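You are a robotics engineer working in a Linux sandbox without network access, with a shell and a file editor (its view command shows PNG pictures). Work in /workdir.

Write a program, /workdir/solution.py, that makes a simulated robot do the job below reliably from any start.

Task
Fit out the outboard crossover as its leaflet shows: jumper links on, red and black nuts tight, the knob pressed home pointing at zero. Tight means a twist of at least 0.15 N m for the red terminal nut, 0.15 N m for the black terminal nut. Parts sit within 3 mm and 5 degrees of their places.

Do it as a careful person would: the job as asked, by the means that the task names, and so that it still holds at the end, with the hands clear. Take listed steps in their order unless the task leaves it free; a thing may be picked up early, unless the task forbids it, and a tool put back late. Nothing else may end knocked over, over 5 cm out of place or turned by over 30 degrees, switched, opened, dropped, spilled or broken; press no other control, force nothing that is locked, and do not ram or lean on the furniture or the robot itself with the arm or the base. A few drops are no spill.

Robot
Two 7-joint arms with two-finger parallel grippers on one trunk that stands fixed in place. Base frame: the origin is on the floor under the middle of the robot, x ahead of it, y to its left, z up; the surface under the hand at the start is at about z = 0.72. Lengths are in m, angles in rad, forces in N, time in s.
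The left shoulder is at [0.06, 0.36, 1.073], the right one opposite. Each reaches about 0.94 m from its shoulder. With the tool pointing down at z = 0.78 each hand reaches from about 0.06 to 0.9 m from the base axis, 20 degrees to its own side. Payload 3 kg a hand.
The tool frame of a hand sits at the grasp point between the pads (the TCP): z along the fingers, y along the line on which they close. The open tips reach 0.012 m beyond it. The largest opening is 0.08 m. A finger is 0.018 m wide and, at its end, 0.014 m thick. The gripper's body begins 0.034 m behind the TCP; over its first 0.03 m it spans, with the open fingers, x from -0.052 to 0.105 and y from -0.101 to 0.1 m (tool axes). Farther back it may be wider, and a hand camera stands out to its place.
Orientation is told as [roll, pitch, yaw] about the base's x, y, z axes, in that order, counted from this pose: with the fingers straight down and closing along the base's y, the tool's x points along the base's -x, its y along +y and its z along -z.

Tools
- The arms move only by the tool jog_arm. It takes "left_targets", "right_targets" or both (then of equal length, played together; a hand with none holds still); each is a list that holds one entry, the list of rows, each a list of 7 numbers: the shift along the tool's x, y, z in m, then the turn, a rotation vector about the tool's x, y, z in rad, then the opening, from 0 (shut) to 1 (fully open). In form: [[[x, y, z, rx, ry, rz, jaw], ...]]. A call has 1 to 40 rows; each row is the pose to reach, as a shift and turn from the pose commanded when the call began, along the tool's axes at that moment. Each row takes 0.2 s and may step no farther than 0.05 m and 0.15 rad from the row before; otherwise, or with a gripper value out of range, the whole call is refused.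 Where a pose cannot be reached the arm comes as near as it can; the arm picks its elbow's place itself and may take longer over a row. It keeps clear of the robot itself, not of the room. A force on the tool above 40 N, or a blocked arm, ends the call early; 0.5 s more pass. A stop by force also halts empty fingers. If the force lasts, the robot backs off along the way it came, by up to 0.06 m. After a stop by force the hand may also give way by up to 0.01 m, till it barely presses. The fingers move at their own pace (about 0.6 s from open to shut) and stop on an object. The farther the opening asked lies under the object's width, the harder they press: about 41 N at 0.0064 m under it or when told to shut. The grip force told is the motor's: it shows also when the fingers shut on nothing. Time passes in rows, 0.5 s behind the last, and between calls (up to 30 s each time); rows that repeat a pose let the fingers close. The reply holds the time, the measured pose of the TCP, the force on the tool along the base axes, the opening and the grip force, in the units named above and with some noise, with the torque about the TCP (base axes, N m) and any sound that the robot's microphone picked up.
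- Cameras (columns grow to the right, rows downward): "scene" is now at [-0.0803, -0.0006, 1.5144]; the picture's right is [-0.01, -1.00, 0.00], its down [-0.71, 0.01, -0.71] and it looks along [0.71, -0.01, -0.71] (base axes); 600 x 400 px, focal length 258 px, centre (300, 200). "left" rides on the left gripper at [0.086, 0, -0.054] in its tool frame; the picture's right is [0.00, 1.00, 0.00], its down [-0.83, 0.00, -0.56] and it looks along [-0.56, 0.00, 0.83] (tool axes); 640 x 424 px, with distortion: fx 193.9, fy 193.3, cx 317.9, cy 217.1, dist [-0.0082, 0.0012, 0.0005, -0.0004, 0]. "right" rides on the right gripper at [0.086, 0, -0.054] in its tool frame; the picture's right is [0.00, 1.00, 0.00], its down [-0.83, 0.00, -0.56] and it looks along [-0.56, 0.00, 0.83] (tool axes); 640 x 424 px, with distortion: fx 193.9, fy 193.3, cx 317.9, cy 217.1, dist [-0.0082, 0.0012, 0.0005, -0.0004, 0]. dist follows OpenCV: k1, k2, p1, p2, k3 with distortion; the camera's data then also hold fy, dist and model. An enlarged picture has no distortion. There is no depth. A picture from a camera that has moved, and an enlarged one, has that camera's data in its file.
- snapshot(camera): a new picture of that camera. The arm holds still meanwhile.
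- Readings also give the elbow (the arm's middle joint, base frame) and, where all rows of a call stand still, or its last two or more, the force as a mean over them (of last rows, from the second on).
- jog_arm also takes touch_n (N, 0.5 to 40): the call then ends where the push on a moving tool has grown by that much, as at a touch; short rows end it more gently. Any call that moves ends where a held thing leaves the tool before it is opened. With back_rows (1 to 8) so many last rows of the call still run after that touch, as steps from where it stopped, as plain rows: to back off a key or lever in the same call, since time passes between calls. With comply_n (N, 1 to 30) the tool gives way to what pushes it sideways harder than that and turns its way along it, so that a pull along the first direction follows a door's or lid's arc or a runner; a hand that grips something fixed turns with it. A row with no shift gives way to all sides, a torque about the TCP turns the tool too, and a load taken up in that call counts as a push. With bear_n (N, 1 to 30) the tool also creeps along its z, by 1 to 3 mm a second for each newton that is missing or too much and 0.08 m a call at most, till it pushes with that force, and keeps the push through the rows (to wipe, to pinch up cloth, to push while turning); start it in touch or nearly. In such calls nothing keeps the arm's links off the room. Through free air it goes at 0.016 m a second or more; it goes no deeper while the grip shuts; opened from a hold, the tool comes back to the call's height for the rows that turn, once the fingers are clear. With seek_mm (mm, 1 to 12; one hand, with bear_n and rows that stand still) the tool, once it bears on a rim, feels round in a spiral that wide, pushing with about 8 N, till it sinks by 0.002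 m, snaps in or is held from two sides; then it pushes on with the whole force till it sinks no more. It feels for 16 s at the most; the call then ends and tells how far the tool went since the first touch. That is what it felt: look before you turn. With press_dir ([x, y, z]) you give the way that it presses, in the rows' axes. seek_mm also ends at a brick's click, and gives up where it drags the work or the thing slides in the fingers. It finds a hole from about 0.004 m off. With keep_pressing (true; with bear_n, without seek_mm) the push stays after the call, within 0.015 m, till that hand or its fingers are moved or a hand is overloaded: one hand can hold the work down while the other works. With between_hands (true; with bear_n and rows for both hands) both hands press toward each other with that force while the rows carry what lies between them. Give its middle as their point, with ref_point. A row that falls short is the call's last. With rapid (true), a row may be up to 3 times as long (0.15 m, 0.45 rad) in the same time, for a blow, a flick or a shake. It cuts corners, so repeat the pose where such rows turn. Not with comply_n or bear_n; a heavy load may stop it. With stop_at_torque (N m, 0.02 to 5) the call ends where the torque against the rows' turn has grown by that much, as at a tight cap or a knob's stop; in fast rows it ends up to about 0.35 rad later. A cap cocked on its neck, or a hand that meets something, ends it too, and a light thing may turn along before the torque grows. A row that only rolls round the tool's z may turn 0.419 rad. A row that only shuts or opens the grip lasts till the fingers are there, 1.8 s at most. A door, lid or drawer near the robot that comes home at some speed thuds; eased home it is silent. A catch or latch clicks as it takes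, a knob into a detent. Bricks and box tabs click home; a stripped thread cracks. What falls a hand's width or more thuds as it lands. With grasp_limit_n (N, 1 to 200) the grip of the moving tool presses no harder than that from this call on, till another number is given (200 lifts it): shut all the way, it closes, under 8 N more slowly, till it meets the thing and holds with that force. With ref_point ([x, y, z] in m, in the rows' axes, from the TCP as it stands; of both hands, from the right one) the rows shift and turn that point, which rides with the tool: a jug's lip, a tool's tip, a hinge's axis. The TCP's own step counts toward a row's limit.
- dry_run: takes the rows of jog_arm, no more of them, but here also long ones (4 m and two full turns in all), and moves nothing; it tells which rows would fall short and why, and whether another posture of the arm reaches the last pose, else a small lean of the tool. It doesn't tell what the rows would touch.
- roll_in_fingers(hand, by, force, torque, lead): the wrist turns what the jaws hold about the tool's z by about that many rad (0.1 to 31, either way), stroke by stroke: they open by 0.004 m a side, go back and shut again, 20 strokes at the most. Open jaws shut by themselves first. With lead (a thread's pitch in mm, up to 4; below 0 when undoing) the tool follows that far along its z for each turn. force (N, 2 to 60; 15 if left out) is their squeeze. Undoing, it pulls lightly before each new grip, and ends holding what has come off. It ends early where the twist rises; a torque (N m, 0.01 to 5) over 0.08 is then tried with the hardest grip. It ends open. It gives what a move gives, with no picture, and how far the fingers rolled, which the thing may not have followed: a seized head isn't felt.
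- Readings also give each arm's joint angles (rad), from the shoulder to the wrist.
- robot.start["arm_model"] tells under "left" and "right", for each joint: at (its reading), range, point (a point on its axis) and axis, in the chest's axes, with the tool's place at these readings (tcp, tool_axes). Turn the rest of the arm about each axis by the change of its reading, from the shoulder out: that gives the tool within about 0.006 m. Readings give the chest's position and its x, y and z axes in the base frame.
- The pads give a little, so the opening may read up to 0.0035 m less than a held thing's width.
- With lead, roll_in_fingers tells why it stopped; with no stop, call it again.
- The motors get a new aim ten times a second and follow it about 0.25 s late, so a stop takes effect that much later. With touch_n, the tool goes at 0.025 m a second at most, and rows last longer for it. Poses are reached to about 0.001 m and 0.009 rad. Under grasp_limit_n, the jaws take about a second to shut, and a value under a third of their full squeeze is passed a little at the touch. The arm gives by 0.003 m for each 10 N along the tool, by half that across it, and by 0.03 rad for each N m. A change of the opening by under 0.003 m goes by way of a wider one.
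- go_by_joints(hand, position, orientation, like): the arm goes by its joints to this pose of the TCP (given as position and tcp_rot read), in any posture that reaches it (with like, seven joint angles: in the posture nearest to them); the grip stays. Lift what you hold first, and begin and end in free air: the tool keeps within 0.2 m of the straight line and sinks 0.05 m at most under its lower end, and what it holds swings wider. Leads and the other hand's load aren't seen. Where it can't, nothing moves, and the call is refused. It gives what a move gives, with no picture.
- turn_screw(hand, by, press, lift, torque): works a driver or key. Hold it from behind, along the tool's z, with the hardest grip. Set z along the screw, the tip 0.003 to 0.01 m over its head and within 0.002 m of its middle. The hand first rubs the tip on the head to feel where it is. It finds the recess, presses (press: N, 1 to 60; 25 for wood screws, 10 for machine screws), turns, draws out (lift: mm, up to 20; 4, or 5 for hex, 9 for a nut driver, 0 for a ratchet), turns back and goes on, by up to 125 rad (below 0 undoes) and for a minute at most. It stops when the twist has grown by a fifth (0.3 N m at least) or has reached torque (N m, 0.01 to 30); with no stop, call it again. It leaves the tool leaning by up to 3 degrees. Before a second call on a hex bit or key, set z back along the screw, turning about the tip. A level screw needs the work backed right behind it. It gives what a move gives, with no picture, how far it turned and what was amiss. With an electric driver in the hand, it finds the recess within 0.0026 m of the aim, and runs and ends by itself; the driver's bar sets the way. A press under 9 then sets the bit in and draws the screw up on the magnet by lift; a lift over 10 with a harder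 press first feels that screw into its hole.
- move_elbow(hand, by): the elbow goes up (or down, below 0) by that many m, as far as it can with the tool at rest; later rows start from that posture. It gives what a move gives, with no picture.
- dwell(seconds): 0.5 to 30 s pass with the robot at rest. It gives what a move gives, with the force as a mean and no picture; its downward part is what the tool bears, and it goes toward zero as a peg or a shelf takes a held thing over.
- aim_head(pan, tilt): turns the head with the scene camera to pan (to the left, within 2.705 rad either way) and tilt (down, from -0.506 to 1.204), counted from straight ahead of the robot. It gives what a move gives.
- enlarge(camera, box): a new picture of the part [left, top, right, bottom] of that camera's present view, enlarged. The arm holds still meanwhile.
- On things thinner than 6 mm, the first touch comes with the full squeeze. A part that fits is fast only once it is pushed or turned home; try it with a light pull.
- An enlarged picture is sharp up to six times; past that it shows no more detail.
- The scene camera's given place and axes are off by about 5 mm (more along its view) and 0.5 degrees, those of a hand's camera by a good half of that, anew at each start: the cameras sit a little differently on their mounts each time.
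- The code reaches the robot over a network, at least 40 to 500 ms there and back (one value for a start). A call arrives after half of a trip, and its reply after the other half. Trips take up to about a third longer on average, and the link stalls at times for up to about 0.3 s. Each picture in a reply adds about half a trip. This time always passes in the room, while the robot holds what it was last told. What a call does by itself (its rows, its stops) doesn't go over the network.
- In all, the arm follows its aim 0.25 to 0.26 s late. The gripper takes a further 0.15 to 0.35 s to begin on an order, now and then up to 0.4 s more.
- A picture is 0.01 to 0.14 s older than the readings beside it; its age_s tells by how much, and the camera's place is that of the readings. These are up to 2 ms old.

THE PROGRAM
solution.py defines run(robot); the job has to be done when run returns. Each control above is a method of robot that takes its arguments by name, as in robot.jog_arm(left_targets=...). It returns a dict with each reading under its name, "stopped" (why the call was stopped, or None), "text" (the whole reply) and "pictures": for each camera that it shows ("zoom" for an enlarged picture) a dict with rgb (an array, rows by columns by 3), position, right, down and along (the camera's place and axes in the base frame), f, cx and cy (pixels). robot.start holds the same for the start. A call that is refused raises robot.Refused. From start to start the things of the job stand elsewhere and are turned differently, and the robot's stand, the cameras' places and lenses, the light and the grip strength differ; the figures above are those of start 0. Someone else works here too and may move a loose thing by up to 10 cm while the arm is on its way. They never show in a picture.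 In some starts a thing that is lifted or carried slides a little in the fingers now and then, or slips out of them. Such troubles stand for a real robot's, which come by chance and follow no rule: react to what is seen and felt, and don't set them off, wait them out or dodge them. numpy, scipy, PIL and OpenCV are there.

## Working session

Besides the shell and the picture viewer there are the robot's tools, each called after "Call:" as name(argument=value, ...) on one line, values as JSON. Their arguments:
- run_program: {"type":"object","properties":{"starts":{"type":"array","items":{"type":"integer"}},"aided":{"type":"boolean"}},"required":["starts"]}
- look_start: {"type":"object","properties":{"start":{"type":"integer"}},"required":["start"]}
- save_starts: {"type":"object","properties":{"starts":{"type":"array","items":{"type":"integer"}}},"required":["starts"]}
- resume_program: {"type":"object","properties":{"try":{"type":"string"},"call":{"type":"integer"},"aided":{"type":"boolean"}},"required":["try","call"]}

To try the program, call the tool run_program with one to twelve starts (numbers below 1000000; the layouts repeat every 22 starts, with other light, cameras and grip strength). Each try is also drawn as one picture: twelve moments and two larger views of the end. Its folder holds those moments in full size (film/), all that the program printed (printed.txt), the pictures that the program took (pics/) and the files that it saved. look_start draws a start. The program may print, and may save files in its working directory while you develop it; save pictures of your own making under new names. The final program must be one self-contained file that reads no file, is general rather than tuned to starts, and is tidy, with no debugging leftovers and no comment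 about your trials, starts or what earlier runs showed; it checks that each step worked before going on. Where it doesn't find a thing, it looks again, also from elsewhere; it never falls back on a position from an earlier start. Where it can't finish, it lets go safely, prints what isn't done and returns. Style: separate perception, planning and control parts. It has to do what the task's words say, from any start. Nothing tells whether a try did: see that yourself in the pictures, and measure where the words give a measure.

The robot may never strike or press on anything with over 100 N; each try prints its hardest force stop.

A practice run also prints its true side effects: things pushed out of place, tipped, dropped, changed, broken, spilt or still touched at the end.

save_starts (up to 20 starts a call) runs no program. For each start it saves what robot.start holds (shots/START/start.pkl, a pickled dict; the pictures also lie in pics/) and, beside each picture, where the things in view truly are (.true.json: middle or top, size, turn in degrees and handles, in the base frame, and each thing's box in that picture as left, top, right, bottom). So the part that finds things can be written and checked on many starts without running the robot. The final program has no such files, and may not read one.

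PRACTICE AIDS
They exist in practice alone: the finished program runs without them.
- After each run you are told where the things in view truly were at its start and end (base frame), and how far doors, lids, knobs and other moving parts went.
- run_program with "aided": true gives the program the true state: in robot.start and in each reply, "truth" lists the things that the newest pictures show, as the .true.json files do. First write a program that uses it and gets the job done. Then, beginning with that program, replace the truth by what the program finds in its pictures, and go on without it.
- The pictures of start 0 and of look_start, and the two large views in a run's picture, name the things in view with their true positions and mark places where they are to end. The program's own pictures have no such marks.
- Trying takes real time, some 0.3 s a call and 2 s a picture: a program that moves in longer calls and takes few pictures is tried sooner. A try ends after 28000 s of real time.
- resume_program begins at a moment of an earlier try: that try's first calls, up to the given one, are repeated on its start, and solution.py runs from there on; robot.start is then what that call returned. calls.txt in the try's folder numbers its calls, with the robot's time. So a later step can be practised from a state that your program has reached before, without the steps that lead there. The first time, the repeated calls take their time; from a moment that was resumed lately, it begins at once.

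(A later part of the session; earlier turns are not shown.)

```bash
cd /workdir/dev; cat build.sh; wc -l src/*; cat src/00_head.py src/10_things.py src/20_vision.py
```

```text
#!/bin/bash
# build.sh [dev]: joins the sources; with "dev" the logging hooks are appended
cd /workdir/dev
python3 - "$@" <<'P'
import glob,sys
text='\n\n'.join(open(f).read() for f in sorted(glob.glob('src/*.py')))
open('sol.py','w').write(text)
extra=''.join('\n\n'+open(f+'.py').read() for f in sys.argv[1:] if f!='lib')
if 'lib' not in sys.argv: open('../solution.py','w').write(text+extra)
P
    66 src/00_head.py
   257 src/10_things.py
   248 src/20_vision.py
   359 src/30_survey.py
   558 src/40_plan.py
   182 src/50_control.py
   524 src/60_job.py
  2194 total
"""Fits out the outboard crossover: two jumper links, four terminal nuts and the treble knob.

The file has five parts: the things and their measures, perception (pictures to poses),
planning (poses to grasps and routes), control (the arms), and the job that ties them together.
Lengths are in metres, angles in radians, forces in newtons; a pose is a 4 x 4 matrix.
"""
from dataclasses import dataclass, field, replace
from functools import cached_property, partial
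from itertools import islice, product

import cv2
import numpy as np
from scipy.optimize import least_squares
from scipy.spatial.transform import Rotation


class Trouble(Exception):
    """A step did not go as planned; the job looks afresh and tries it again."""


def make_pose(position=(0, 0, 0), yaw=0.0, turn=None):
    """Pose at a position, turned by a rotation vector and then about the vertical."""
    pose = np.eye(4)
    pose[:2, :2] = [[np.cos(yaw), -np.sin(yaw)], [np.sin(yaw), np.cos(yaw)]]
    if turn is not None:
        pose[:3, :3] = pose[:3, :3] @ Rotation.from_rotvec(turn).as_matrix()
    pose[:3, 3] = position
    return pose


def inverse(pose):
    return np.linalg.inv(pose)


def transform(pose, points):
    return np.asarray(points) @ pose[:3, :3].T + pose[:3, 3]


def yaw_of(pose):
    """The turn about the vertical, told by the pose's y axis."""
    return float(np.arctan2(-pose[0, 1], pose[1, 1]))


def tilt_of(pose):
    return float(np.arccos(np.clip(pose[2, 2], -1, 1)))


def wrap(angle):
    return (angle + np.pi) % (2 * np.pi) - np.pi


def length(vectors):
    return np.linalg.norm(vectors, axis=-1)


def unit(vectors):
    return vectors / np.maximum(length(vectors), 1e-9)[..., None]


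def heading(angle):
    return np.array([np.cos(angle), np.sin(angle)])


def grid(*axes):
    """All combinations of the values along each axis, one per row."""
    return np.stack(np.meshgrid(*axes, indexing="ij"), -1).reshape(-1, len(axes))
# ======================================================================================
# The things and their measures
# ======================================================================================

BENCH_Z = 0.72
PLATE_Z = BENCH_Z + 0.058

# The box's frame lies in the middle of its top plate: x toward the dial, y toward the "0".
BOX_HALF = (0.100, 0.066)
PLATE_HALF = (0.095, 0.061)
RED_X, BLACK_X, POST_Y = -0.0682, -0.0061, 0.029
POST_RADIUS, POST_TOP, SHOULDER_TOP = 0.0039, 0.0207, 0.00575
SHAFT_XY, SHAFT_TOP = (0.060, -0.004), 0.0161

# A part's frame lies in the middle of its underside; a link's length and the pointer run along y.
LINK_HALF, LINK_SHEET, HAT_HALF, LINK_HEIGHT = (0.0081, 0.0382), 0.002, 0.010, 0.0155
NUT_RADIUS, NUT_HEIGHT = 0.0119, 0.020
KNOB_RADIUS, KNOB_HEIGHT = 0.014, 0.0192

# The leaflet's frame lies in the middle of its lower edge, with x pointing into the leaflet.
LEAFLET_HALF, LEAFLET_HEIGHT, LEAFLET_SLOPE = 0.212, 0.265, 1.73


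class Shape:
    """Cylinders and blocks that hide what lies behind them, and the edges that show on them."""

    def __init__(self, spacing=0.0015):
        self.spacing = spacing
        self.cylinders, self.blocks, self.outlined, self.curves = [], [], [], []

    def add_cylinder(self, x, y, bottom, top, radius, outline=None):
        """`outline` is the range of heights over which its sides show as straight edges."""
        self.cylinders.append((x, y, bottom, top, radius))
        if outline:
            self.outlined.append((x, y, *outline, radius))

    def add_block(self, corner, opposite):
        self.blocks.append((np.minimum(corner, opposite), np.maximum(corner, opposite)))

    def add_ring(self, x, y, z, radius):
        angles = np.linspace(0, 2 * np.pi, max(12, int(2 * np.pi * radius / self.spacing)), endpoint=False)
        cos, sin, zero = np.cos(angles), np.sin(angles), np.zeros_like(angles)
        self.curves.append((np.c_[x + radius * cos, y + radius * sin, z + zero], np.c_[-sin, cos, zero]))

    def add_lines(self, *corners, spacing=None):
        self.curves += [self._line(a, b, spacing) for a, b in zip(corners, corners[1:])]

    def _line(self, start, end, spacing=None):
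        span = np.subtract(end, start)
        count = max(1, round(length(span) / (spacing or self.spacing)))
        return start + np.outer((np.arange(count) + 0.5) / count, span), np.tile(unit(span), (count, 1))

    def edges(self, eye):
        """Points on the edges and the edges' directions there, as seen from `eye`."""
        curves = list(self.curves)
        for x, y, bottom, top, radius in self.outlined:
            away = eye[:2] - (x, y)
            spread = np.arccos(radius / max(length(away), 1.01 * radius))
            for angle in np.arctan2(away[1], away[0]) + np.array([-spread, spread]):
                foot = (x, y) + radius * heading(angle)
                curves.append(self._line((*foot, bottom), (*foot, top), self.spacing / 2))
        return np.vstack([c[0] for c in curves]), np.vstack([c[1] for c in curves])

    def hides(self, points, eye, skin=1e-4):
        """Which points have some of this shape between them and the eye."""
        rays = eye - points
        rays = np.where(np.abs(rays) < 1e-9, 1e-9, rays)
        hidden = np.zeros(len(points), bool)
        for low, high in self.blocks:
            a, b = (low + skin - points) / rays, (high - skin - points) / rays
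            hidden |= np.maximum(np.minimum(a, b).max(1), 0) < np.minimum(np.maximum(a, b).min(1), 1)
        flat = (rays[:, :2] ** 2).sum(1)
        for x, y, bottom, top, radius in self.cylinders:
            offset = points[:, :2] - (x, y)
            middle = -(offset * rays[:, :2]).sum(1) / flat
            half = np.sqrt(np.maximum(middle ** 2 - ((offset ** 2).sum(1) - (radius - skin) ** 2) / flat, 0))
            a, b = (bottom + skin - points[:, 2]) / rays[:, 2], (top - skin - points[:, 2]) / rays[:, 2]
            enter = np.maximum(np.maximum(middle - half, np.minimum(a, b)), 0)
            hidden |= enter < np.minimum(np.minimum(middle + half, np.maximum(a, b)), 1)
        return hidden

    @cached_property
    def hulls(self):
        """The corner points of each solid."""
        circle = heading(np.linspace(0, 2 * np.pi, 16, endpoint=False)).T
        rounds = [np.array([(*((x, y) + radius * c), z) for c in circle for z in (bottom, top)])
                  for x, y, bottom, top, radius in self.cylinders]
        return rounds + [grid(*zip(low, high)) for low, high in self.blocks]

    @cached_property
    def corners(self):
        return np.vstack(self.hulls)

    @cached_property
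    def edge_points(self):
        return np.vstack([points for points, _ in self.curves])

    def top_at(self, points, margin):
        """How high the shape, widened by a margin, stands at each point's place; -1 beside it."""
        places = points[:, :2]
        tops = [np.where(length(places - (x, y)) < radius + margin, top, -1) for x, y, _, top, radius in self.cylinders]
        tops += [np.where(((places > low[:2] - margin) & (places < high[:2] + margin)).all(1), high[2], -1)
                 for low, high in self.blocks]
        return np.max(tops, 0)


def posts_shape():
    shape = Shape(0.002)
    for x, y in product((RED_X, BLACK_X), (-POST_Y, POST_Y)):
        shape.add_cylinder(x, y, -0.001, 0.0044, 0.0099)
        shape.add_cylinder(x, y, 0, SHOULDER_TOP, 0.0082)
        shape.add_cylinder(x, y, 0, POST_TOP - 0.001, POST_RADIUS, outline=(0.011, POST_TOP - 0.002))
        for z, radius in ((0, 0.0099), (0.0044, 0.0099), (SHOULDER_TOP, 0.0082), (POST_TOP, 0.003)):
            shape.add_ring(x, y, z, radius)
    return shape


def box_shape():
    shape = posts_shape()
    a, b = PLATE_HALF
    shape.add_lines((-a, -b, 0), (a, -b, 0), (a, b, 0), (-a, b, 0), (-a, -b, 0), spacing=0.003)
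    shape.add_block((-BOX_HALF[0], -BOX_HALF[1], BENCH_Z - PLATE_Z), (*BOX_HALF, 0))
    shape.add_cylinder(*SHAFT_XY, 0, SHAFT_TOP - 0.001, 0.003, outline=(0.006, SHAFT_TOP - 0.002))
    shape.add_ring(*SHAFT_XY, SHAFT_TOP, 0.002)
    return shape


def box_outline():
    """Blocks round the box and all that is to be fitted on it."""
    shape = Shape()
    shape.add_block((-BOX_HALF[0], -BOX_HALF[1], BENCH_Z - PLATE_Z), (*BOX_HALF, 0))
    shape.add_block((RED_X - NUT_RADIUS, -POST_Y - NUT_RADIUS, 0), (BLACK_X + NUT_RADIUS, POST_Y + NUT_RADIUS, 0.028))
    shape.add_cylinder(*SHAFT_XY, 0, 0.024, KNOB_RADIUS)
    return shape


def leaflet_shape():
    """A stack of thin blocks along the leaning sheet."""
    shape = Shape()
    for x in np.arange(0, LEAFLET_HEIGHT / LEAFLET_SLOPE, 0.003):
        shape.add_block((x - 0.003, -LEAFLET_HALF, x * LEAFLET_SLOPE), (x + 0.006, LEAFLET_HALF, x * LEAFLET_SLOPE + 0.005))
    return shape


def link_shape():
    shape = Shape()
    half, end = LINK_HALF
    inner, under = HAT_HALF - LINK_SHEET, LINK_HEIGHT - LINK_SHEET
    shape.add_block((-half, -HAT_HALF, under), (half, HAT_HALF, LINK_HEIGHT))
    for s in (-1, 1):
        shape.add_block((-half, s * inner, 0), (half, s * end, LINK_SHEET))
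        shape.add_block((-half, s * inner, 0), (half, s * HAT_HALF, LINK_HEIGHT))
        shape.add_ring(0, s * POST_Y, LINK_SHEET, 0.00426)
        profile = [(0, LINK_HEIGHT), (HAT_HALF, LINK_HEIGHT), (HAT_HALF, LINK_SHEET), (end, LINK_SHEET),
                   (end, 0), (inner, 0), (inner, under), (0, under)]
        for x in (-half, half):
            shape.add_lines(*[(x, s * y, z) for y, z in profile])
        for y, z in profile[1:-1]:
            shape.add_lines((-half, s * y, z), (half, s * y, z))
    return shape


def nut_shape():
    shape = Shape()
    shape.add_cylinder(0, 0, 0.0057, NUT_HEIGHT - 0.001, NUT_RADIUS - 0.0002)
    shape.add_cylinder(0, 0, 0.0057, NUT_HEIGHT, 0.011)
    shape.add_cylinder(0, 0, 0, 0.006, 0.0079)
    shape.outlined.append((0, 0, 0.0067, NUT_HEIGHT - 0.001, NUT_RADIUS))
    for z, radius in ((NUT_HEIGHT, 0.00433), (NUT_HEIGHT, 0.011), (0.0057, 0.0117), (0, 0.0079), (0, 0.00433)):
        shape.add_ring(0, 0, z, radius)
    return shape


def knob_shape():
    shape = Shape()
    shape.add_cylinder(0, 0, 0, KNOB_HEIGHT - 0.0012, KNOB_RADIUS, outline=(0.001, KNOB_HEIGHT - 0.002))
    shape.add_cylinder(0, 0, 0, KNOB_HEIGHT, 0.013)
    for z, radius in ((KNOB_HEIGHT, 0.013), (KNOB_HEIGHT - 0.0012, KNOB_RADIUS), (0, KNOB_RADIUS), (0, 0.0042)):
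        shape.add_ring(0, 0, z, radius)
    return shape


def hand_shape(gap):
    """The fingers and the gripper's body in the tool frame, as the hand's camera sees them."""
    shape = Shape()
    for s in (-1, 1):
        shape.add_block((-0.0095, s * (gap / 2 - 0.0003), -0.006), (0.0095, s * (gap / 2 + 0.0155), 0.013))
        shape.add_block((-0.012, s * (gap / 2 + 0.003), -0.04), (0.012, s * (gap / 2 + 0.029), -0.004))
    shape.add_block((-0.033, -0.105, -0.1), (0.033, 0.105, -0.032))
    return shape


@dataclass(frozen=True, eq=False)
class Kind:
    """A kind of loose part."""
    name: str
    shape: Shape
    colour: str
    height: float
    radius: float       # of the circle round its footprint
    width: float        # between the pads
    grip_z: float       # the TCP's height over its underside
    seat_z: float       # its underside's height over the plate once it is fitted
    pin_top: float      # height of the post or shaft that it goes onto


POSTS, BOX, BOX_OUTLINE, LEAFLET = posts_shape(), box_shape(), box_outline(), leaflet_shape()
LINK = Kind("jumper link", link_shape(), "brass", LINK_HEIGHT, 0.039, 0.016, 0.0165, SHOULDER_TOP, POST_TOP)
RED_NUT = Kind("red nut", nut_shape(), "red", NUT_HEIGHT, NUT_RADIUS, 0.0233, 0.023, SHOULDER_TOP + LINK_SHEET, POST_TOP)
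BLACK_NUT = replace(RED_NUT, name="black nut", colour="black")
KNOB = Kind("knob", knob_shape(), "grey", KNOB_HEIGHT, KNOB_RADIUS, 0.0272, 0.021, 0.0037, SHAFT_TOP)
NUTS = (RED_NUT, BLACK_NUT)
UPRIGHT, ON_NECK, ON_SIDE, UPSIDE_DOWN = 0.0, 0.82, np.pi / 2, np.pi


def look_alikes(kind):
    return (BLACK_NUT, KNOB) if kind in (BLACK_NUT, KNOB) else (kind,)


def resting_tilts(kind):
    return (UPRIGHT, UPSIDE_DOWN, ON_SIDE, -ON_SIDE) + (ON_NECK, -ON_NECK) * (kind in NUTS)


def resting_pose(kind, place, yaw, tilt=UPRIGHT):
    """The pose of a part that rests with its middle over a place, tipped about its y axis."""
    pose = make_pose(yaw=yaw, turn=(0, tilt, 0)) @ make_pose((0, 0, -kind.height / 2))
    return make_pose(np.subtract(place, (0, 0, transform(pose, kind.shape.corners)[:, 2].min()))) @ pose


@dataclass(frozen=True, eq=False)
class Site:
    """A place on the box where a part belongs."""
    name: str
    kind: Kind
    x: float
    y: float

    def pose(self, box, height=None):
        """The part's pose when seated, or with its underside at that height over the plate."""
        return box @ make_pose((self.x, self.y, self.kind.seat_z if height is None else height))

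    def bears(self, box, part):
        """Whether the part sits on this site's posts or shaft, at any height."""
        local = inverse(self.pose(box)) @ part.pose
        in_line = part.kind is not LINK or abs(local[0, 1]) < 0.06
        return part.kind is self.kind and in_line and length(local[:2, 3]) < 0.002 and tilt_of(local) < 0.1


SITES = (
    Site("the link on the red posts", LINK, RED_X, 0),
    Site("the link on the black posts", LINK, BLACK_X, 0),
    Site("the red HIGH nut", RED_NUT, RED_X, POST_Y),
    Site("the red LOW nut", RED_NUT, RED_X, -POST_Y),
    Site("the black HIGH nut", BLACK_NUT, BLACK_X, POST_Y),
    Site("the black LOW nut", BLACK_NUT, BLACK_X, -POST_Y),
    Site("the knob", KNOB, *SHAFT_XY),
)
# ======================================================================================
# Perception: pictures, and shapes fitted to their edges
# ======================================================================================

GREY_ON_BENCH = np.array([0.20, 0.135])     # log(R/G) and log(B/G) of grey, less the bench's
EDGE_WEIGHTS = np.array([0.7, 1.2, 0.9], np.float32)
EDGE_CONTRAST = 0.035
EDGE_NOISE = 0.0005
ON_A_SURFACE = (0.05, 0.05, 0, 0, 0, 0.5)   # how freely a fit may shift and turn a shape
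LYING = (0.05, 0.05, 0.001, 0.06, 0.06, 0.5)
IN_SPACE = (0.01, 0.01, 0.01, 0.02, 0.02, 0.05)
TUMBLED = (0.01, 0.01, 0.01, 0.3, 0.3, 0.3)


class Picture:
    """A pinhole picture whose camera has the given pose (right, down, along) in the base frame."""

    def __init__(self, rgb, pose, focal, centre, hand=None):
        self.rgb, self.pose, self.focal, self.centre = rgb, pose, focal, np.asarray(centre) - 0.5
        self.hand = hand
        self.size = np.array(rgb.shape[1::-1])
        logs = np.log(cv2.GaussianBlur(rgb.astype(np.float32), (0, 0), 0.8) + 10)
        self.tones = np.dstack([logs.mean(2), logs[..., 0] - logs[..., 1], logs[..., 2] - logs[..., 1]])

    @property
    def eye(self):
        return self.pose[:3, 3]

    def project(self, points):
        local = (np.asarray(points) - self.eye) @ self.pose[:3, :3]
        return self.centre + self.focal * local[..., :2] / np.maximum(local[..., 2:], 1e-3)

    def pixel_size(self, points):
        return (np.asarray(points) - self.eye) @ self.pose[:3, 2] / self.focal

    def rays(self, pixels):
        flat = (pixels - self.centre) / self.focal
        return flat @ self.pose[:3, :2].T + self.pose[:3, 2]

    def at_height(self, pixels, z):
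        rays = self.rays(pixels)
        return self.eye + rays * ((z - self.eye[2]) / np.minimum(rays[..., 2:], -1e-3))

    def contains(self, pixels, border=3):
        return ((pixels >= border) & (pixels < self.size - border)).all(-1)

    def sample(self, image, pixels):
        """Values of an image of this size at rows by columns of pixel places; 0 outside it."""
        return cv2.remap(image, np.clip(pixels, -9, 9999).astype(np.float32), None, cv2.INTER_LINEAR)

    def silhouette(self, *bodies, grow=0):
        """Mask of the pixels that the (shape, pose) bodies cover."""
        mask = np.zeros(self.rgb.shape[:2], np.uint8)
        for shape, pose in bodies:
            for hull in shape.hulls:
                corners = np.clip(self.project(transform(pose, hull)), -3e4, 3e4)
                cv2.fillConvexPoly(mask, cv2.convexHull(corners.round().astype(np.int32)), 1)
        return cv2.dilate(mask, disc(grow)) > 0

    @cached_property
    def hand_mask(self):
        return self.silhouette(*[self.hand] if self.hand else [], grow=0.05 * self.focal)

    @cached_property
    def tint(self):
        """Each pixel's colour against grey, judged by the green of the bench."""
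        colour = self.tones[..., 1:]
        greenish = (colour[..., 0] < -0.11) & (colour[..., 1] < -0.05)
        if greenish.sum() < 500:
            return colour + 0.18 - GREY_ON_BENCH
        return colour - np.median(colour[greenish], 0) - GREY_ON_BENCH

    @cached_property
    def masks(self):
        strength = length(self.tint)
        hue = np.degrees(np.arctan2(self.tint[..., 1], self.tint[..., 0]))
        bench = length(self.tint + GREY_ON_BENCH) < 0.10
        light, plain = self.tones[..., 0], (strength < 0.13) & ~bench
        return {"bench": bench,
                "plain": plain,
                "black": plain & (light < np.median(light[bench] if bench.any() else light) - 0.33),
                "brass": (strength > 0.16) & (hue > -112) & (hue < -57),
                "red": (strength > 0.35) & (np.abs(hue) < 22)}


def disc(radius):
    side = 2 * int(round(radius)) + 1
    return cv2.getStructuringElement(cv2.MORPH_ELLIPSE, (side, side))


def visible_edges(picture, shape, pose, others):
    """The edge points in view: their places, directions, pixels and normals in the picture."""
    points, tangents = shape.edges(transform(inverse(pose), picture.eye))
    points, tangents = transform(pose, points), tangents @ pose[:3, :3].T
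    shown = picture.contains(picture.project(points))
    for blocker, place in [(shape, pose), *others, *([picture.hand] if picture.hand else [])]:
        into = inverse(place)
        shown &= ~blocker.hides(transform(into, points), transform(into, picture.eye))
    points, tangents = points[shown], tangents[shown]
    pixels = picture.project(points)
    along = unit(picture.project(points + 1e-4 * tangents) - pixels)
    return points, tangents, pixels, along[:, ::-1] * (-1, 1)


def contrast_across(picture, pixels, normals):
    """Strength of an edge at each of rows by columns of pixels, with one normal to a row."""
    normals = normals[:, None]
    along = normals[..., ::-1] * (1, -1)
    step = sum(picture.sample(picture.tones, pixels + 0.7 * normals + k * along)
               - picture.sample(picture.tones, pixels - 0.7 * normals + k * along) for k in (-1.5, 0, 1.5))
    inside = picture.contains(pixels)
    return length(step * EDGE_WEIGHTS / 3) * inside


def match_edges(picture, shape, pose, others, width):
    """For each edge point in view: the plane through the eye in which the nearest real edge lies."""
    points, tangents, pixels, normals = visible_edges(picture, shape, pose, others)
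    if not len(points):
        return points, points, np.zeros(0, bool)
    steps = np.linspace(-1, 1, 41)
    offsets = np.maximum(width / picture.pixel_size(points), 2.0)[:, None] * steps
    contrast = contrast_across(picture, pixels[:, None] + offsets[..., None] * normals[:, None], normals)
    peaks = np.zeros_like(contrast)
    inner = contrast[:, 1:-1]
    peaks[:, 1:-1] = inner * ((inner >= contrast[:, :-2]) & (inner >= contrast[:, 2:]) & (inner > EDGE_CONTRAST))
    rows, best = np.arange(len(points)), np.argmax(np.sqrt(peaks) * np.exp(-steps ** 2), 1)
    planes = unit(np.cross(picture.rays(pixels + offsets[rows, best, None] * normals), tangents))
    return points, planes, peaks[rows, best] > 0


@dataclass
class Fit:
    pose: np.ndarray
    shown: int          # how many of the shape's edge points are in view
    found: int          # how many of those the pictures bear out

    @property
    def support(self):
        return self.found / max(self.shown, 1)

    @property
    def evidence(self):
        return self.found - 0.6 * self.shown


def fit_shape(pictures, shape, pose, freedom, widths, others=(), axes=np.eye(3), calibrate=False):
    """Move a shape until its edges lie on those in the pictures.

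    `freedom` is the expected error of the pose's shift and turn along `axes`, and `widths` are the
    shrinking distances within which edges are sought. With `calibrate`, all pictures' cameras
    are moved too, by one shift and turn in their own axes.
    """
    spread = np.r_[freedom, np.multiply([0.004] * 3 + [0.01] * 3, calibrate)]
    total = np.zeros(12)
    for width in widths:
        slopes, misses, shown = [], [], 0
        for picture in pictures:
            points, planes, found = match_edges(picture, shape, pose, others, width)
            shown += len(points)
            points, planes, camera = points[found], planes[found], picture.pose[:3, :3]
            misses.append(((points - picture.eye) * planes).sum(1))
            slopes.append(np.c_[planes @ axes, np.cross(points - pose[:3, 3], planes) @ axes,
                                -planes @ camera, -np.cross(points - picture.eye, planes) @ camera])
        slopes, misses = np.vstack(slopes) * spread, np.concatenate(misses)
        pixel = max(picture.pixel_size(pose[:3, 3]) for picture in pictures)
        step = np.zeros(12)
        for _ in range(6):
            weights = 1 / (1 + ((misses + slopes @ step) / max(width / 4, pixel / 2)) ** 2) / EDGE_NOISE ** 2
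            step = -np.linalg.solve(slopes.T * weights @ slopes + np.eye(12), slopes.T @ (weights * misses) + total)
        total += step
        change = step * spread
        pose = make_pose(pose[:3, 3] + axes @ change[:3], turn=axes @ change[3:6]) @ make_pose(-pose[:3, 3]) @ pose
        for picture in pictures if calibrate else ():
            picture.pose = picture.pose @ make_pose(change[6:9], turn=change[9:])
    return Fit(pose, shown, int((np.abs(misses + slopes @ step) < max(0.0003, 0.8 * pixel)).sum()))


def shift_scores(picture, shape, pose, shifts, others=()):
    """For each shift of the pose: how much contrast the shape's edges meet."""
    points, _, _, normals = visible_edges(picture, shape, pose, others)
    if not len(points):
        return np.zeros(len(shifts))
    contrast = contrast_across(picture, picture.project(points[:, None] + shifts), normals)
    return (np.sqrt(np.minimum(contrast, 0.25)) - 0.2).sum(0)


def best_shift(picture, shape, pose, shifts, others=()):
    """The pose shifted by that one of `shifts` at which its edges meet the most contrast."""
    return make_pose(shifts[np.argmax(shift_scores(picture, shape, pose, shifts, others))]) @ pose


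def level_shifts(radius, step):
    span = np.arange(-radius, radius + step / 2, step)
    return grid(span, span, [0])


def colour_score(picture, colour, unclear, place):
    """For each pixel: 1 in the colour, falling to -2 away from it, and 0 on the `unclear` bodies."""
    pixel = picture.pixel_size(place)
    neutral = picture.silhouette(*unclear, grow=0.001 / pixel) | picture.hand_mask
    away = pixel * cv2.distanceTransform((~picture.masks[colour] & ~neutral).astype(np.uint8), cv2.DIST_L2, 3)
    return np.where(neutral, 0, np.maximum(1 - away / 0.0015, -2)).astype(np.float32)


def poses_by_colour(pictures, kind, cells, unclear):
    """Distinct poses among the cells, in any attitude, at which all pictures show the kind's colour."""
    scores = [colour_score(picture, kind.colour, unclear, cells.mean((0, 1))) for picture in pictures]
    floor, random = cells[..., 2].min(), np.random.default_rng(0)
    marks = random.choice(kind.shape.edge_points, 60) - (0, 0, kind.height / 2)

    def likeness(points):
        return sum(picture.sample(score, picture.project(points)) for picture, score in zip(pictures, scores))

    def rate(states):       # rows of a place and a rotation vector
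        points = states[:, None, :3] + marks @ Rotation.from_rotvec(states[:, 3:]).inv().as_matrix()
        return likeness(points).mean(1) - 100 * np.maximum(floor - 0.002 - points[..., 2].min(1), 0)

    seeds = cells[likeness(cells) > 1.1]
    if len(seeds) < 20:
        return []
    turns = Rotation.random(20000, random)
    offsets = turns.apply(random.choice(marks, len(turns))) * random.random((len(turns), 1))
    states = np.c_[random.choice(seeds, len(turns)) - offsets, turns.as_rotvec()]
    states = states[np.argsort(-rate(states))[:400]]
    for size in np.geomspace(0.005, 0.0005, 120):
        tried = states + size * random.normal(0, np.repeat([0.5, 1 / kind.radius], 3), states.shape)
        states = np.where((rate(tried) > rate(states))[:, None], tried, states)
    poses = []
    for state in states[np.argsort(-rate(states))]:
        pose = make_pose(state[:3], turn=state[3:]) @ make_pose((0, 0, -kind.height / 2))
        if all(pose[:3, 2] @ other[:3, 2] < 0.95 or length(pose[:3, 3] - other[:3, 3]) > 0.005 for other in poses):
            poses.append(pose)
    return poses[:20]


def turned_to_pointer(picture, pose):
    """The knob's pose turned so that its y follows the dark pointer, or None if none shows."""
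    angles = np.radians(np.arange(360))
    spokes = np.linspace(0.005, 0.0115, 14)[:, None, None] * heading(angles).T
    face = np.dstack([spokes, np.full(spokes.shape[:2], KNOB_HEIGHT)])
    light = picture.sample(picture.tones, picture.project(transform(pose, face)))[..., 0].mean(0)
    dark = (np.roll(light, 25) + np.roll(light, -25)) / 2 - light
    peak = int(np.argmax(dark))
    if dark[peak] < 0.2:
        return None
    near = np.arange(-20, 21)
    weights = np.maximum(dark[(peak + near) % 360] - dark[peak] / 2, 0)
    return pose @ make_pose(yaw=np.radians(peak + weights @ near / weights.sum() - 90))
```

```bash
cd /workdir/dev; cat src/30_survey.py
```

```text
# ======================================================================================
# Perception: finding the box, the leaflet and the parts
# ======================================================================================

@dataclass(eq=False)
class Part:
    """A loose part as last seen."""
    kind: Kind
    pose: np.ndarray
    measured: bool = False      # from close by, since the arm last handled anything

    @cached_property
    def middle(self):
        return transform(self.pose, (0, 0, self.kind.height / 2))

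    @cached_property
    def corners(self):
        return transform(self.pose, self.kind.shape.corners)

    @cached_property
    def footprint(self):
        """The pose and the half sides of a level rectangle round it."""
        frame = make_pose(self.middle, yaw_of(self.pose))
        return frame, np.abs(transform(inverse(frame), self.corners)[:, :2]).max(0)

    @property
    def body(self):
        return self.kind.shape, self.pose

    @property
    def xy(self):
        return self.middle[:2]

    @property
    def upright(self):
        return tilt_of(self.pose) < 0.03

    @property
    def on_box(self):
        return self.middle[2] > PLATE_Z

    @property
    def surface_z(self):
        return PLATE_Z if self.on_box else BENCH_Z

    def moved(self, motion):
        return Part(self.kind, motion @ self.pose)


def level_cells(middle, radius, step, z):
    """A square of points at one height, as an array of rows (x) by columns (y)."""
    span = np.arange(-radius, radius + step / 2, step)
    return grid(middle[0] + span, middle[1] + span, [z]).reshape(len(span), len(span), 3)


def match_template(layers, cells, radius, yaws, template):
    """The best score and pose for a flat template; it maps x and y to weights, one per layer."""
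    step = cells[1, 0, 0] - cells[0, 0, 0]
    offsets = level_cells((0, 0), step * round(radius / step), step, 0)
    best = (-np.inf, None)
    for yaw in yaws:
        local = transform(make_pose(yaw=-yaw), offsets)
        kernels = template(local[..., 0], local[..., 1])
        score = sum(cv2.filter2D(layer, -1, kernel.astype(np.float32), borderType=cv2.BORDER_CONSTANT)
                    for layer, kernel in zip(layers, kernels))
        place = np.unravel_index(np.argmax(score), score.shape)
        if score[place] > best[0]:
            best = (score[place], make_pose(cells[place], yaw))
    return best


def find_box(picture, middle, radius, fitted=()):
    """Search a square round `middle` for the grey plate in its brown rim; the box's pose or None."""
    def template(x, y):
        out = np.maximum(np.abs(x) - PLATE_HALF[0], np.abs(y) - PLATE_HALF[1])
        inside, border, rim = out < 0, (out < 0) & (out > -0.007), (out > 0.001) & (out < 0.007)
        return [(inside / inside.sum() + border / border.sum()) / 4 - rim / rim.sum() / 2]

    plain = np.where(picture.masks["plain"], 1, -1).astype(np.float32)
    plain[picture.hand_mask] = 0
    cells = level_cells(middle, radius + 0.12, 0.003, PLATE_Z)
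    layer = picture.sample(plain, picture.project(cells))
    score, pose = match_template([layer], cells, 0.13, np.radians(np.arange(0, 180, 3)), template)
    if score < 0.35:
        return None
    fits = [fit_box([picture], pose @ make_pose(yaw=yaw), fitted, (0.005, 0.004, 0.003, 0.002)) for yaw in (0, np.pi)]
    ends = grid(np.linspace(-0.008, 0.008, 5) + RED_X, np.linspace(-0.04, 0.04, 21), [0.004])[None]
    colourful = [-picture.sample(plain, picture.project(transform(fit.pose, ends))).mean() for fit in fits]
    best = max(zip(fits, colourful), key=lambda pair: pair[0].support + pair[1] / 4)[0]
    return best.pose if best.support > 0.3 else None


def fitted_bodies(box, fitted):
    return [(site.kind.shape, site.pose(box)) for site in fitted]


def fit_box(pictures, box, fitted, widths=(), others=(), calibrate=False):
    return fit_shape(pictures, BOX, box, ON_A_SURFACE, (*widths, 0.0015, 0.001, 0.0007, 0.0005),
                     [*fitted_bodies(box, fitted), *others], calibrate=calibrate)


def calibrate_camera(pictures, box, fitted):
    """Correct the pictures' cameras by one shift and turn, so that they agree on the box; its fit, or None."""
    corners = grid(*[(-half, half) for half in PLATE_HALF], (0, POST_TOP))
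    seen = []
    for picture in pictures:
        pose = find_box(picture, box[:2, 3], 0.05, fitted)
        if pose is not None:
            starts = [make_pose(back * unit(pose[:3, 3] - picture.eye)) @ pose for back in np.linspace(-0.014, 0.014, 5)]
            fit = max((fit_shape([picture], BOX, start, IN_SPACE, (0.004, 0.003, 0.002, 0.0015, 0.001, 0.0007),
                                 fitted_bodies(start, fitted)) for start in starts), key=lambda fit: fit.evidence)
            seen += [(picture, fit.pose)] * (fit.support > 0.6)
    if len(seen) < 2:
        return None

    def unpacked(values):
        return make_pose(0.004 * values[:3], turn=0.01 * values[3:6]), seen[0][1] @ make_pose((*values[6:8], 0), values[8])

    def misses(values):
        mounting, pose = unpacked(values)
        level = make_pose((*pose[:2, 3], PLATE_Z), yaw_of(pose))
        gaps = [transform(picture.pose @ mounting @ inverse(picture.pose) @ own, corners) - transform(level, corners)
                for picture, own in seen]
        return np.r_[np.ravel(gaps) / 0.002, values[:6]]

    mounting, pose = unpacked(least_squares(misses, np.zeros(9)).x)
    for picture in pictures:
        picture.pose = picture.pose @ mounting
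    return fit_box(pictures, make_pose((*pose[:2, 3], PLATE_Z), yaw_of(pose)), fitted, (0.003, 0.002), calibrate=True)


def find_leaflet(picture, box):
    """The pose of the leaflet's lower edge, where white paper rises from the bench, or None."""
    def template(x, y):
        within = np.abs(y) < LEAFLET_HALF
        front, back = within & (x < -0.003) & (x > -0.015), within & (x > 0.003) & (x < 0.015)
        ends = (np.abs(y) > LEAFLET_HALF + 0.004) & (np.abs(y) < LEAFLET_HALF + 0.03) & (x > 0) & (x < 0.012)
        return 0.4 * front / front.sum() + 0.2 * ends / ends.sum(), 0.4 * back / back.sum()

    bench, light = picture.masks["bench"], picture.tones[..., 0]
    paper = (length(picture.tint) < 0.2) & (light > np.median(light[bench]) + 0.1) & ~bench
    unseen = picture.silhouette((BOX, box), grow=3)
    cells = level_cells(box[:2, 3], 0.55, 0.004, BENCH_Z)
    layers = [picture.sample(np.where(unseen, 0.7, mask).astype(np.float32), picture.project(cells))
              for mask in (bench, paper)]
    score, pose = match_template(layers, cells, 0.25, np.radians(np.arange(-130, 130, 2)), template)
    return pose if score > 0.72 else None


def blobs(mask, millimetre, thinnest):
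    """The mask's whole patches of about a part's size, without what is thinner than so many millimetres."""
    mask = cv2.morphologyEx(mask.astype(np.uint8), cv2.MORPH_CLOSE, disc(millimetre))
    mask = cv2.morphologyEx(mask, cv2.MORPH_OPEN, disc(max(1, millimetre * thinnest / 2)))
    count, labels, stats, _ = cv2.connectedComponentsWithStats(mask)
    cut = np.r_[labels[[0, -1]].ravel(), labels[:, [0, -1]].ravel()]
    return [(labels == label).astype(np.uint8) for label in range(1, count)
            if label not in cut and 120 < stats[label, cv2.CC_STAT_AREA] / millimetre ** 2 < 6000]


def find_parts(picture, known, leaflet, any_outline=False):
    """The loose parts on the bench beside the `known` bodies, roughly placed: blobs of their colour amid green."""
    masks, light = picture.masks, picture.tones[..., 0]
    covered = picture.silhouette(*known, grow=2) | picture.hand_mask
    paper = picture.silhouette(*[(LEAFLET, leaflet)] * (leaflet is not None), grow=2)
    millimetre = 0.001 / picture.pixel_size(picture.at_height(picture.size / 2, BENCH_Z))
    parts = []
    for kind, mask in ((LINK, masks["brass"]), (RED_NUT, masks["red"]), (None, masks["plain"] & ~paper),
                       (BLACK_NUT, masks["black"])):
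        for blob in blobs(mask & ~covered, millimetre, 2 if kind is LINK else 5):
            around = cv2.dilate(blob, disc(8 * millimetre + 2)) > cv2.dilate(blob, disc(3 * millimetre + 1))
            green = around & ~covered & masks["bench"]
            drawn = paper[blob > 0].mean() > 0.75
            if drawn or green.sum() < max(0.5 * (around & ~covered & ~paper).sum(), 0.2 * around.sum(), 10):
                continue
            lighter = np.median(light[blob > 0]) - np.percentile(light[green], 60)
            part, whole = part_from_blob(picture, kind or (KNOB if lighter > -0.15 else BLACK_NUT), blob)
            if (whole or any_outline) and not is_among(part, parts):
                parts.append(part)
    return parts


def is_among(part, others):
    return any(length(part.xy - other.xy) < 0.021 for other in others if other.kind in look_alikes(part.kind))


def find_on_box(pictures, box, known, kind):
    """The loose part of that kind that lies on the box amid the `known` bodies, or None."""
    if kind is KNOB:        # as grey as the plate, so only its edges tell
        tiles = [Part(kind, box @ make_pose(place)) for place in grid((-0.064, 0, 0.064), (-0.032, 0.032), [0])]
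        fits = [fit_resting(pictures, kind, tile, tilt, known, 0.033) for tile in tiles for tilt in resting_tilts(kind)]
        poses = [fit.pose for fit in sorted(fits, key=lambda fit: -fit.evidence)[:8]]
    else:
        poses = poses_by_colour(pictures, kind, cells_over(box, np.add(BOX_HALF, 0.01)), [(POSTS, box), *known[1:]])
    fit = fit_tumbled(pictures, kind, poses, known)
    if fit is None or fit.support < 0.55 or fit.shown < 70 * len(pictures):
        return None
    part = Part(kind, fit.pose)
    return part if part.on_box and (np.abs(transform(inverse(box), part.middle)[:2]) < np.add(BOX_HALF, 0.004)).all() else None


def cells_over(pose, half):
    """Points that fill the space over a level rectangle, as high as a part may stand; in rows by columns."""
    heights = np.arange(0, 0.04, 0.003)
    return transform(pose, grid(*(np.arange(-side, side, 0.002) for side in half), heights)).reshape(-1, len(heights), 3)


def lengthwise_yaw(points):
    """The yaw of a frame whose y runs along the level points."""
    return np.arctan2(*np.linalg.eigh(np.cov(points.T))[1][::-1, 0])


def part_from_blob(picture, kind, blob):
    """An upright part where the blob is, and whether the blob has the outline of one whole part."""
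    points = picture.at_height(np.argwhere(blob)[:, ::-1], BENCH_Z + {LINK: 0.005, KNOB: 0.015}.get(kind, 0.011))[:, :2]
    middle, sides, _ = cv2.minAreaRect(points.astype(np.float32))
    narrow, long = sorted(sides)
    if kind is LINK:
        whole = 0.045 < long < 0.095 and 0.009 < narrow < 0.042
    else:
        whole = 0.016 < long < 0.052 and 0.012 < narrow < 0.036
    return Part(kind, make_pose((*middle, BENCH_Z), lengthwise_yaw(points))), whole


def occupied(points, bodies, margin):
    """Which points lie in or under the (shape, pose) bodies, each widened by a margin."""
    taken = np.zeros(len(points), bool)
    for shape, pose in bodies:
        local = transform(inverse(pose), points)
        taken |= (shape.top_at(local, margin) > local[:, 2]) & (local[:, 2] > shape.corners[:, 2].min())
    return taken


def plausible(fit, kind, others):
    """Whether a part could be there: well in view, resting on something, and not reaching into the other bodies."""
    part = Part(kind, fit.pose)
    inner = np.vstack([part.corners + 0.002 * unit(part.middle - part.corners), part.middle]) + (0, 0, 0.0025)
    under = transform(fit.pose, kind.shape.edge_points) - (0, 0, 0.003)
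    rests = under[:, 2].min() < BENCH_Z or occupied(under, others, 0.005).any()
    return fit.shown > 60 and rests and inner[:, 2].min() > BENCH_Z and occupied(inner, others, -0.001).mean() < 0.03


def fit_tumbled(pictures, kind, poses, others):
    """The best plausible fit in any attitude, from the poses and then from the best fits tipped and flipped; or None."""
    pivot, random, fits = make_pose((0, 0, 0.64 * kind.height)), np.random.default_rng(0), []
    for _ in range(4 if poses else 0):
        fits += [fit_shape(pictures, kind.shape, pose, TUMBLED, (0.003, 0.002, 0.0015, 0.001, 0.0007, 0.0005), others)
                 for pose in poses]
        fits.sort(key=lambda fit: -fit.evidence - 0.3 * fit.found)
        middles = [fit.pose @ pivot @ make_pose(turn=random.normal((0, flip, 0), 0.003 / kind.radius))
                   for fit, flip in product(fits[:2], (0, 0, np.pi, np.pi))]
        poses = [middle @ inverse(pivot) for middle in (*middles, make_pose(middles[0][:3, 3], yaw_of(middles[0])))]
    return next((fit for fit in fits if plausible(fit, kind, others)), None)


def fit_resting(pictures, kind, guess, tilt, others, radius):
    """The best fit of a part that rests in one way, within a radius of a guess."""
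    lying = tilt not in (UPRIGHT, UPSIDE_DOWN)
    yaws = yaw_of(guess.pose) + np.linspace(-0.3, 0.3, 7) if kind is LINK else np.arange(12 if lying else 1) * np.pi / 12
    place = np.array([*guess.xy, guess.surface_z])
    poses = [resting_pose(kind, place, yaw, tilt) for yaw in yaws]
    shifts = level_shifts(radius, max(0.001, radius / 22))
    blockers = () if guess.on_box else others
    scores = np.array([sum(shift_scores(picture, kind.shape, pose, shifts, blockers) for picture in pictures) for pose in poses])
    scores[:, occupied(place + (0, 0, 0.008) + shifts, others, 0.45 * kind.height)] = -np.inf
    freedom = LYING if lying else ON_A_SURFACE if kind is LINK else (*ON_A_SURFACE[:5], 0)
    fits = []
    for _ in range(3):
        turn, shift = np.unravel_index(np.argmax(scores), scores.shape)
        scores[turn, length(shifts - shifts[shift]) < 0.004] = -np.inf
        fits.append(fit_shape(pictures, kind.shape, make_pose(shifts[shift]) @ poses[turn], freedom,
                              (0.002, 0.0015, 0.001, 0.0007, 0.0005), others))
    return max(fits, key=lambda fit: fit.evidence)


def measure_part(pictures, guess, others, expected):
    """The part near a guess as close pictures show it best, and the share of its edges that they bear out.

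    If the `expected` part has been laid on its side, a fit that faces the same way is preferred.
    """
    def resting_near(part):
        return [(fit_resting(pictures, kind, part, tilt, others, 0.015 if part.on_box else 0.008), kind, 0.0)
                for kind in look_alikes(part.kind) for tilt in resting_tilts(kind)]

    def merit(option):
        fit, kind, handicap = option
        blank = kind is KNOB and Part(kind, fit.pose).upright and turned_to_pointer(pictures[-1], fit.pose) is None
        if blank or not plausible(fit, kind, others):
            return -np.inf
        as_laid = not expected.upright and fit.pose[:3, 2] @ expected.pose[:3, 2] > 0.7
        return fit.evidence + (0.1 * as_laid - handicap) * fit.shown

    options = resting_near(guess)
    if len(pictures) > 1 and max(options, key=merit)[0].support < 0.75:
        tumbled = measure_tumbled(pictures, guess, [fit.pose for fit, kind, _ in options if kind is guess.kind], others)
        options += [(tumbled, guess.kind, 0.05), *resting_near(Part(guess.kind, tumbled.pose))] if tumbled else []
    fit, kind, _ = best = max(options, key=merit)
    if merit(best) == -np.inf:
        return guess, 0.0
    pointing = kind is KNOB and Part(kind, fit.pose).upright
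    return Part(kind, turned_to_pointer(pictures[-1], fit.pose) if pointing else fit.pose, True), fit.support


def measure_tumbled(pictures, guess, poses, others):
    """The fit of a part that may be propped up on something or lie well off the guess; `others` begin with the box."""
    kind = guess.kind
    if kind is not KNOB:
        cells = cells_over(make_pose((*guess.xy, guess.surface_z)), [kind.radius + 0.02] * 2)
        poses = poses + poses_by_colour(pictures, kind, cells, [(POSTS, others[0][1]), *others[1:]] if guess.on_box else others)
    return fit_tumbled(pictures, kind, [guess.pose, *poses], others)


def measure_held(picture, kind, tool, grip):
    """The held part's pose in the tool frame, sought near `grip`; None if it is not found there."""
    span = np.arange(-0.006, 0.0061, 0.0005)
    slides = grid(span[9:-9], [0], span) @ tool[:3, :3].T
    pose = best_shift(picture, kind.shape, tool @ grip, slides)
    freedom = (0.002, 0.0003, 0.002, 0.004, 0.05, 0.004)
    fit = fit_shape([picture], kind.shape, pose, freedom, (0.0015, 0.001, 0.0007, 0.0005, 0.0005), axes=tool[:3, :3])
    pose = turned_to_pointer(picture, fit.pose) if kind is KNOB else fit.pose
    return inverse(tool) @ pose if fit.support > 0.4 and pose is not None else None


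def measure_on_site(picture, site, box, fitted):
    """The pose, in the box's frame, of the part that is on a site at any height; None if bare."""
    kind = site.kind
    others = [(BOX, box), *fitted_bodies(box, [other for other in fitted if other is not site])]
    heights = np.arange(-0.001, kind.pin_top - kind.seat_z + 0.001, 0.0004)
    pose = best_shift(picture, kind.shape, site.pose(box), grid([0], [0], heights), others)
    freedom = (0.0003, 0.0003, 0.005, 0.05 if kind is LINK else 0.01, 0.01, 0.01)
    fit = fit_shape([picture], kind.shape, pose, freedom, (0.001, 0.0007, 0.0005, 0.0005), others, box[:3, :3])
    pose = turned_to_pointer(picture, fit.pose) if kind is KNOB else fit.pose
    return inverse(box) @ pose if fit.support > 0.5 and pose is not None else None


class BenchMap:
    """How far each point of the bench is from its edge and from things that are not the job's."""
    STEP = 0.005

    def __init__(self, picture, box, parts):
        cells = level_cells(box[:2, 3], 0.6, self.STEP, BENCH_Z)
        pixels = picture.project(cells)
        self.corner = cells[0, 0, :2]
        green = cv2.morphologyEx(picture.sample(picture.masks["bench"].astype(np.uint8), pixels), cv2.MORPH_OPEN, disc(3))
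        top = cv2.fillConvexPoly(np.zeros_like(green), cv2.convexHull(cv2.findNonZero(green)), 1)
        known = picture.silhouette((BOX, box), *[part.body for part in parts], grow=12)
        strange = picture.sample((~picture.masks["bench"] & ~known).astype(np.uint8), pixels)
        clutter = cv2.morphologyEx(strange & cv2.erode(top, disc(2)), cv2.MORPH_OPEN, disc(1))
        self.to_edge = self.STEP * cv2.distanceTransform(top, cv2.DIST_L2, 5)
        self.to_clutter = self.STEP * cv2.distanceTransform(1 - clutter, cv2.DIST_L2, 5)

    def read(self, layer, points):
        index = np.clip(np.round((points[..., :2] - self.corner) / self.STEP).astype(int), 0, len(layer) - 1)
        return layer[index[..., 0], index[..., 1]]

    def room_at(self, points):
        return np.minimum(self.read(self.to_edge, points), self.read(self.to_clutter, points))

    def cluttered(self, points):
        return self.read(self.to_clutter, points) < 0.008
```

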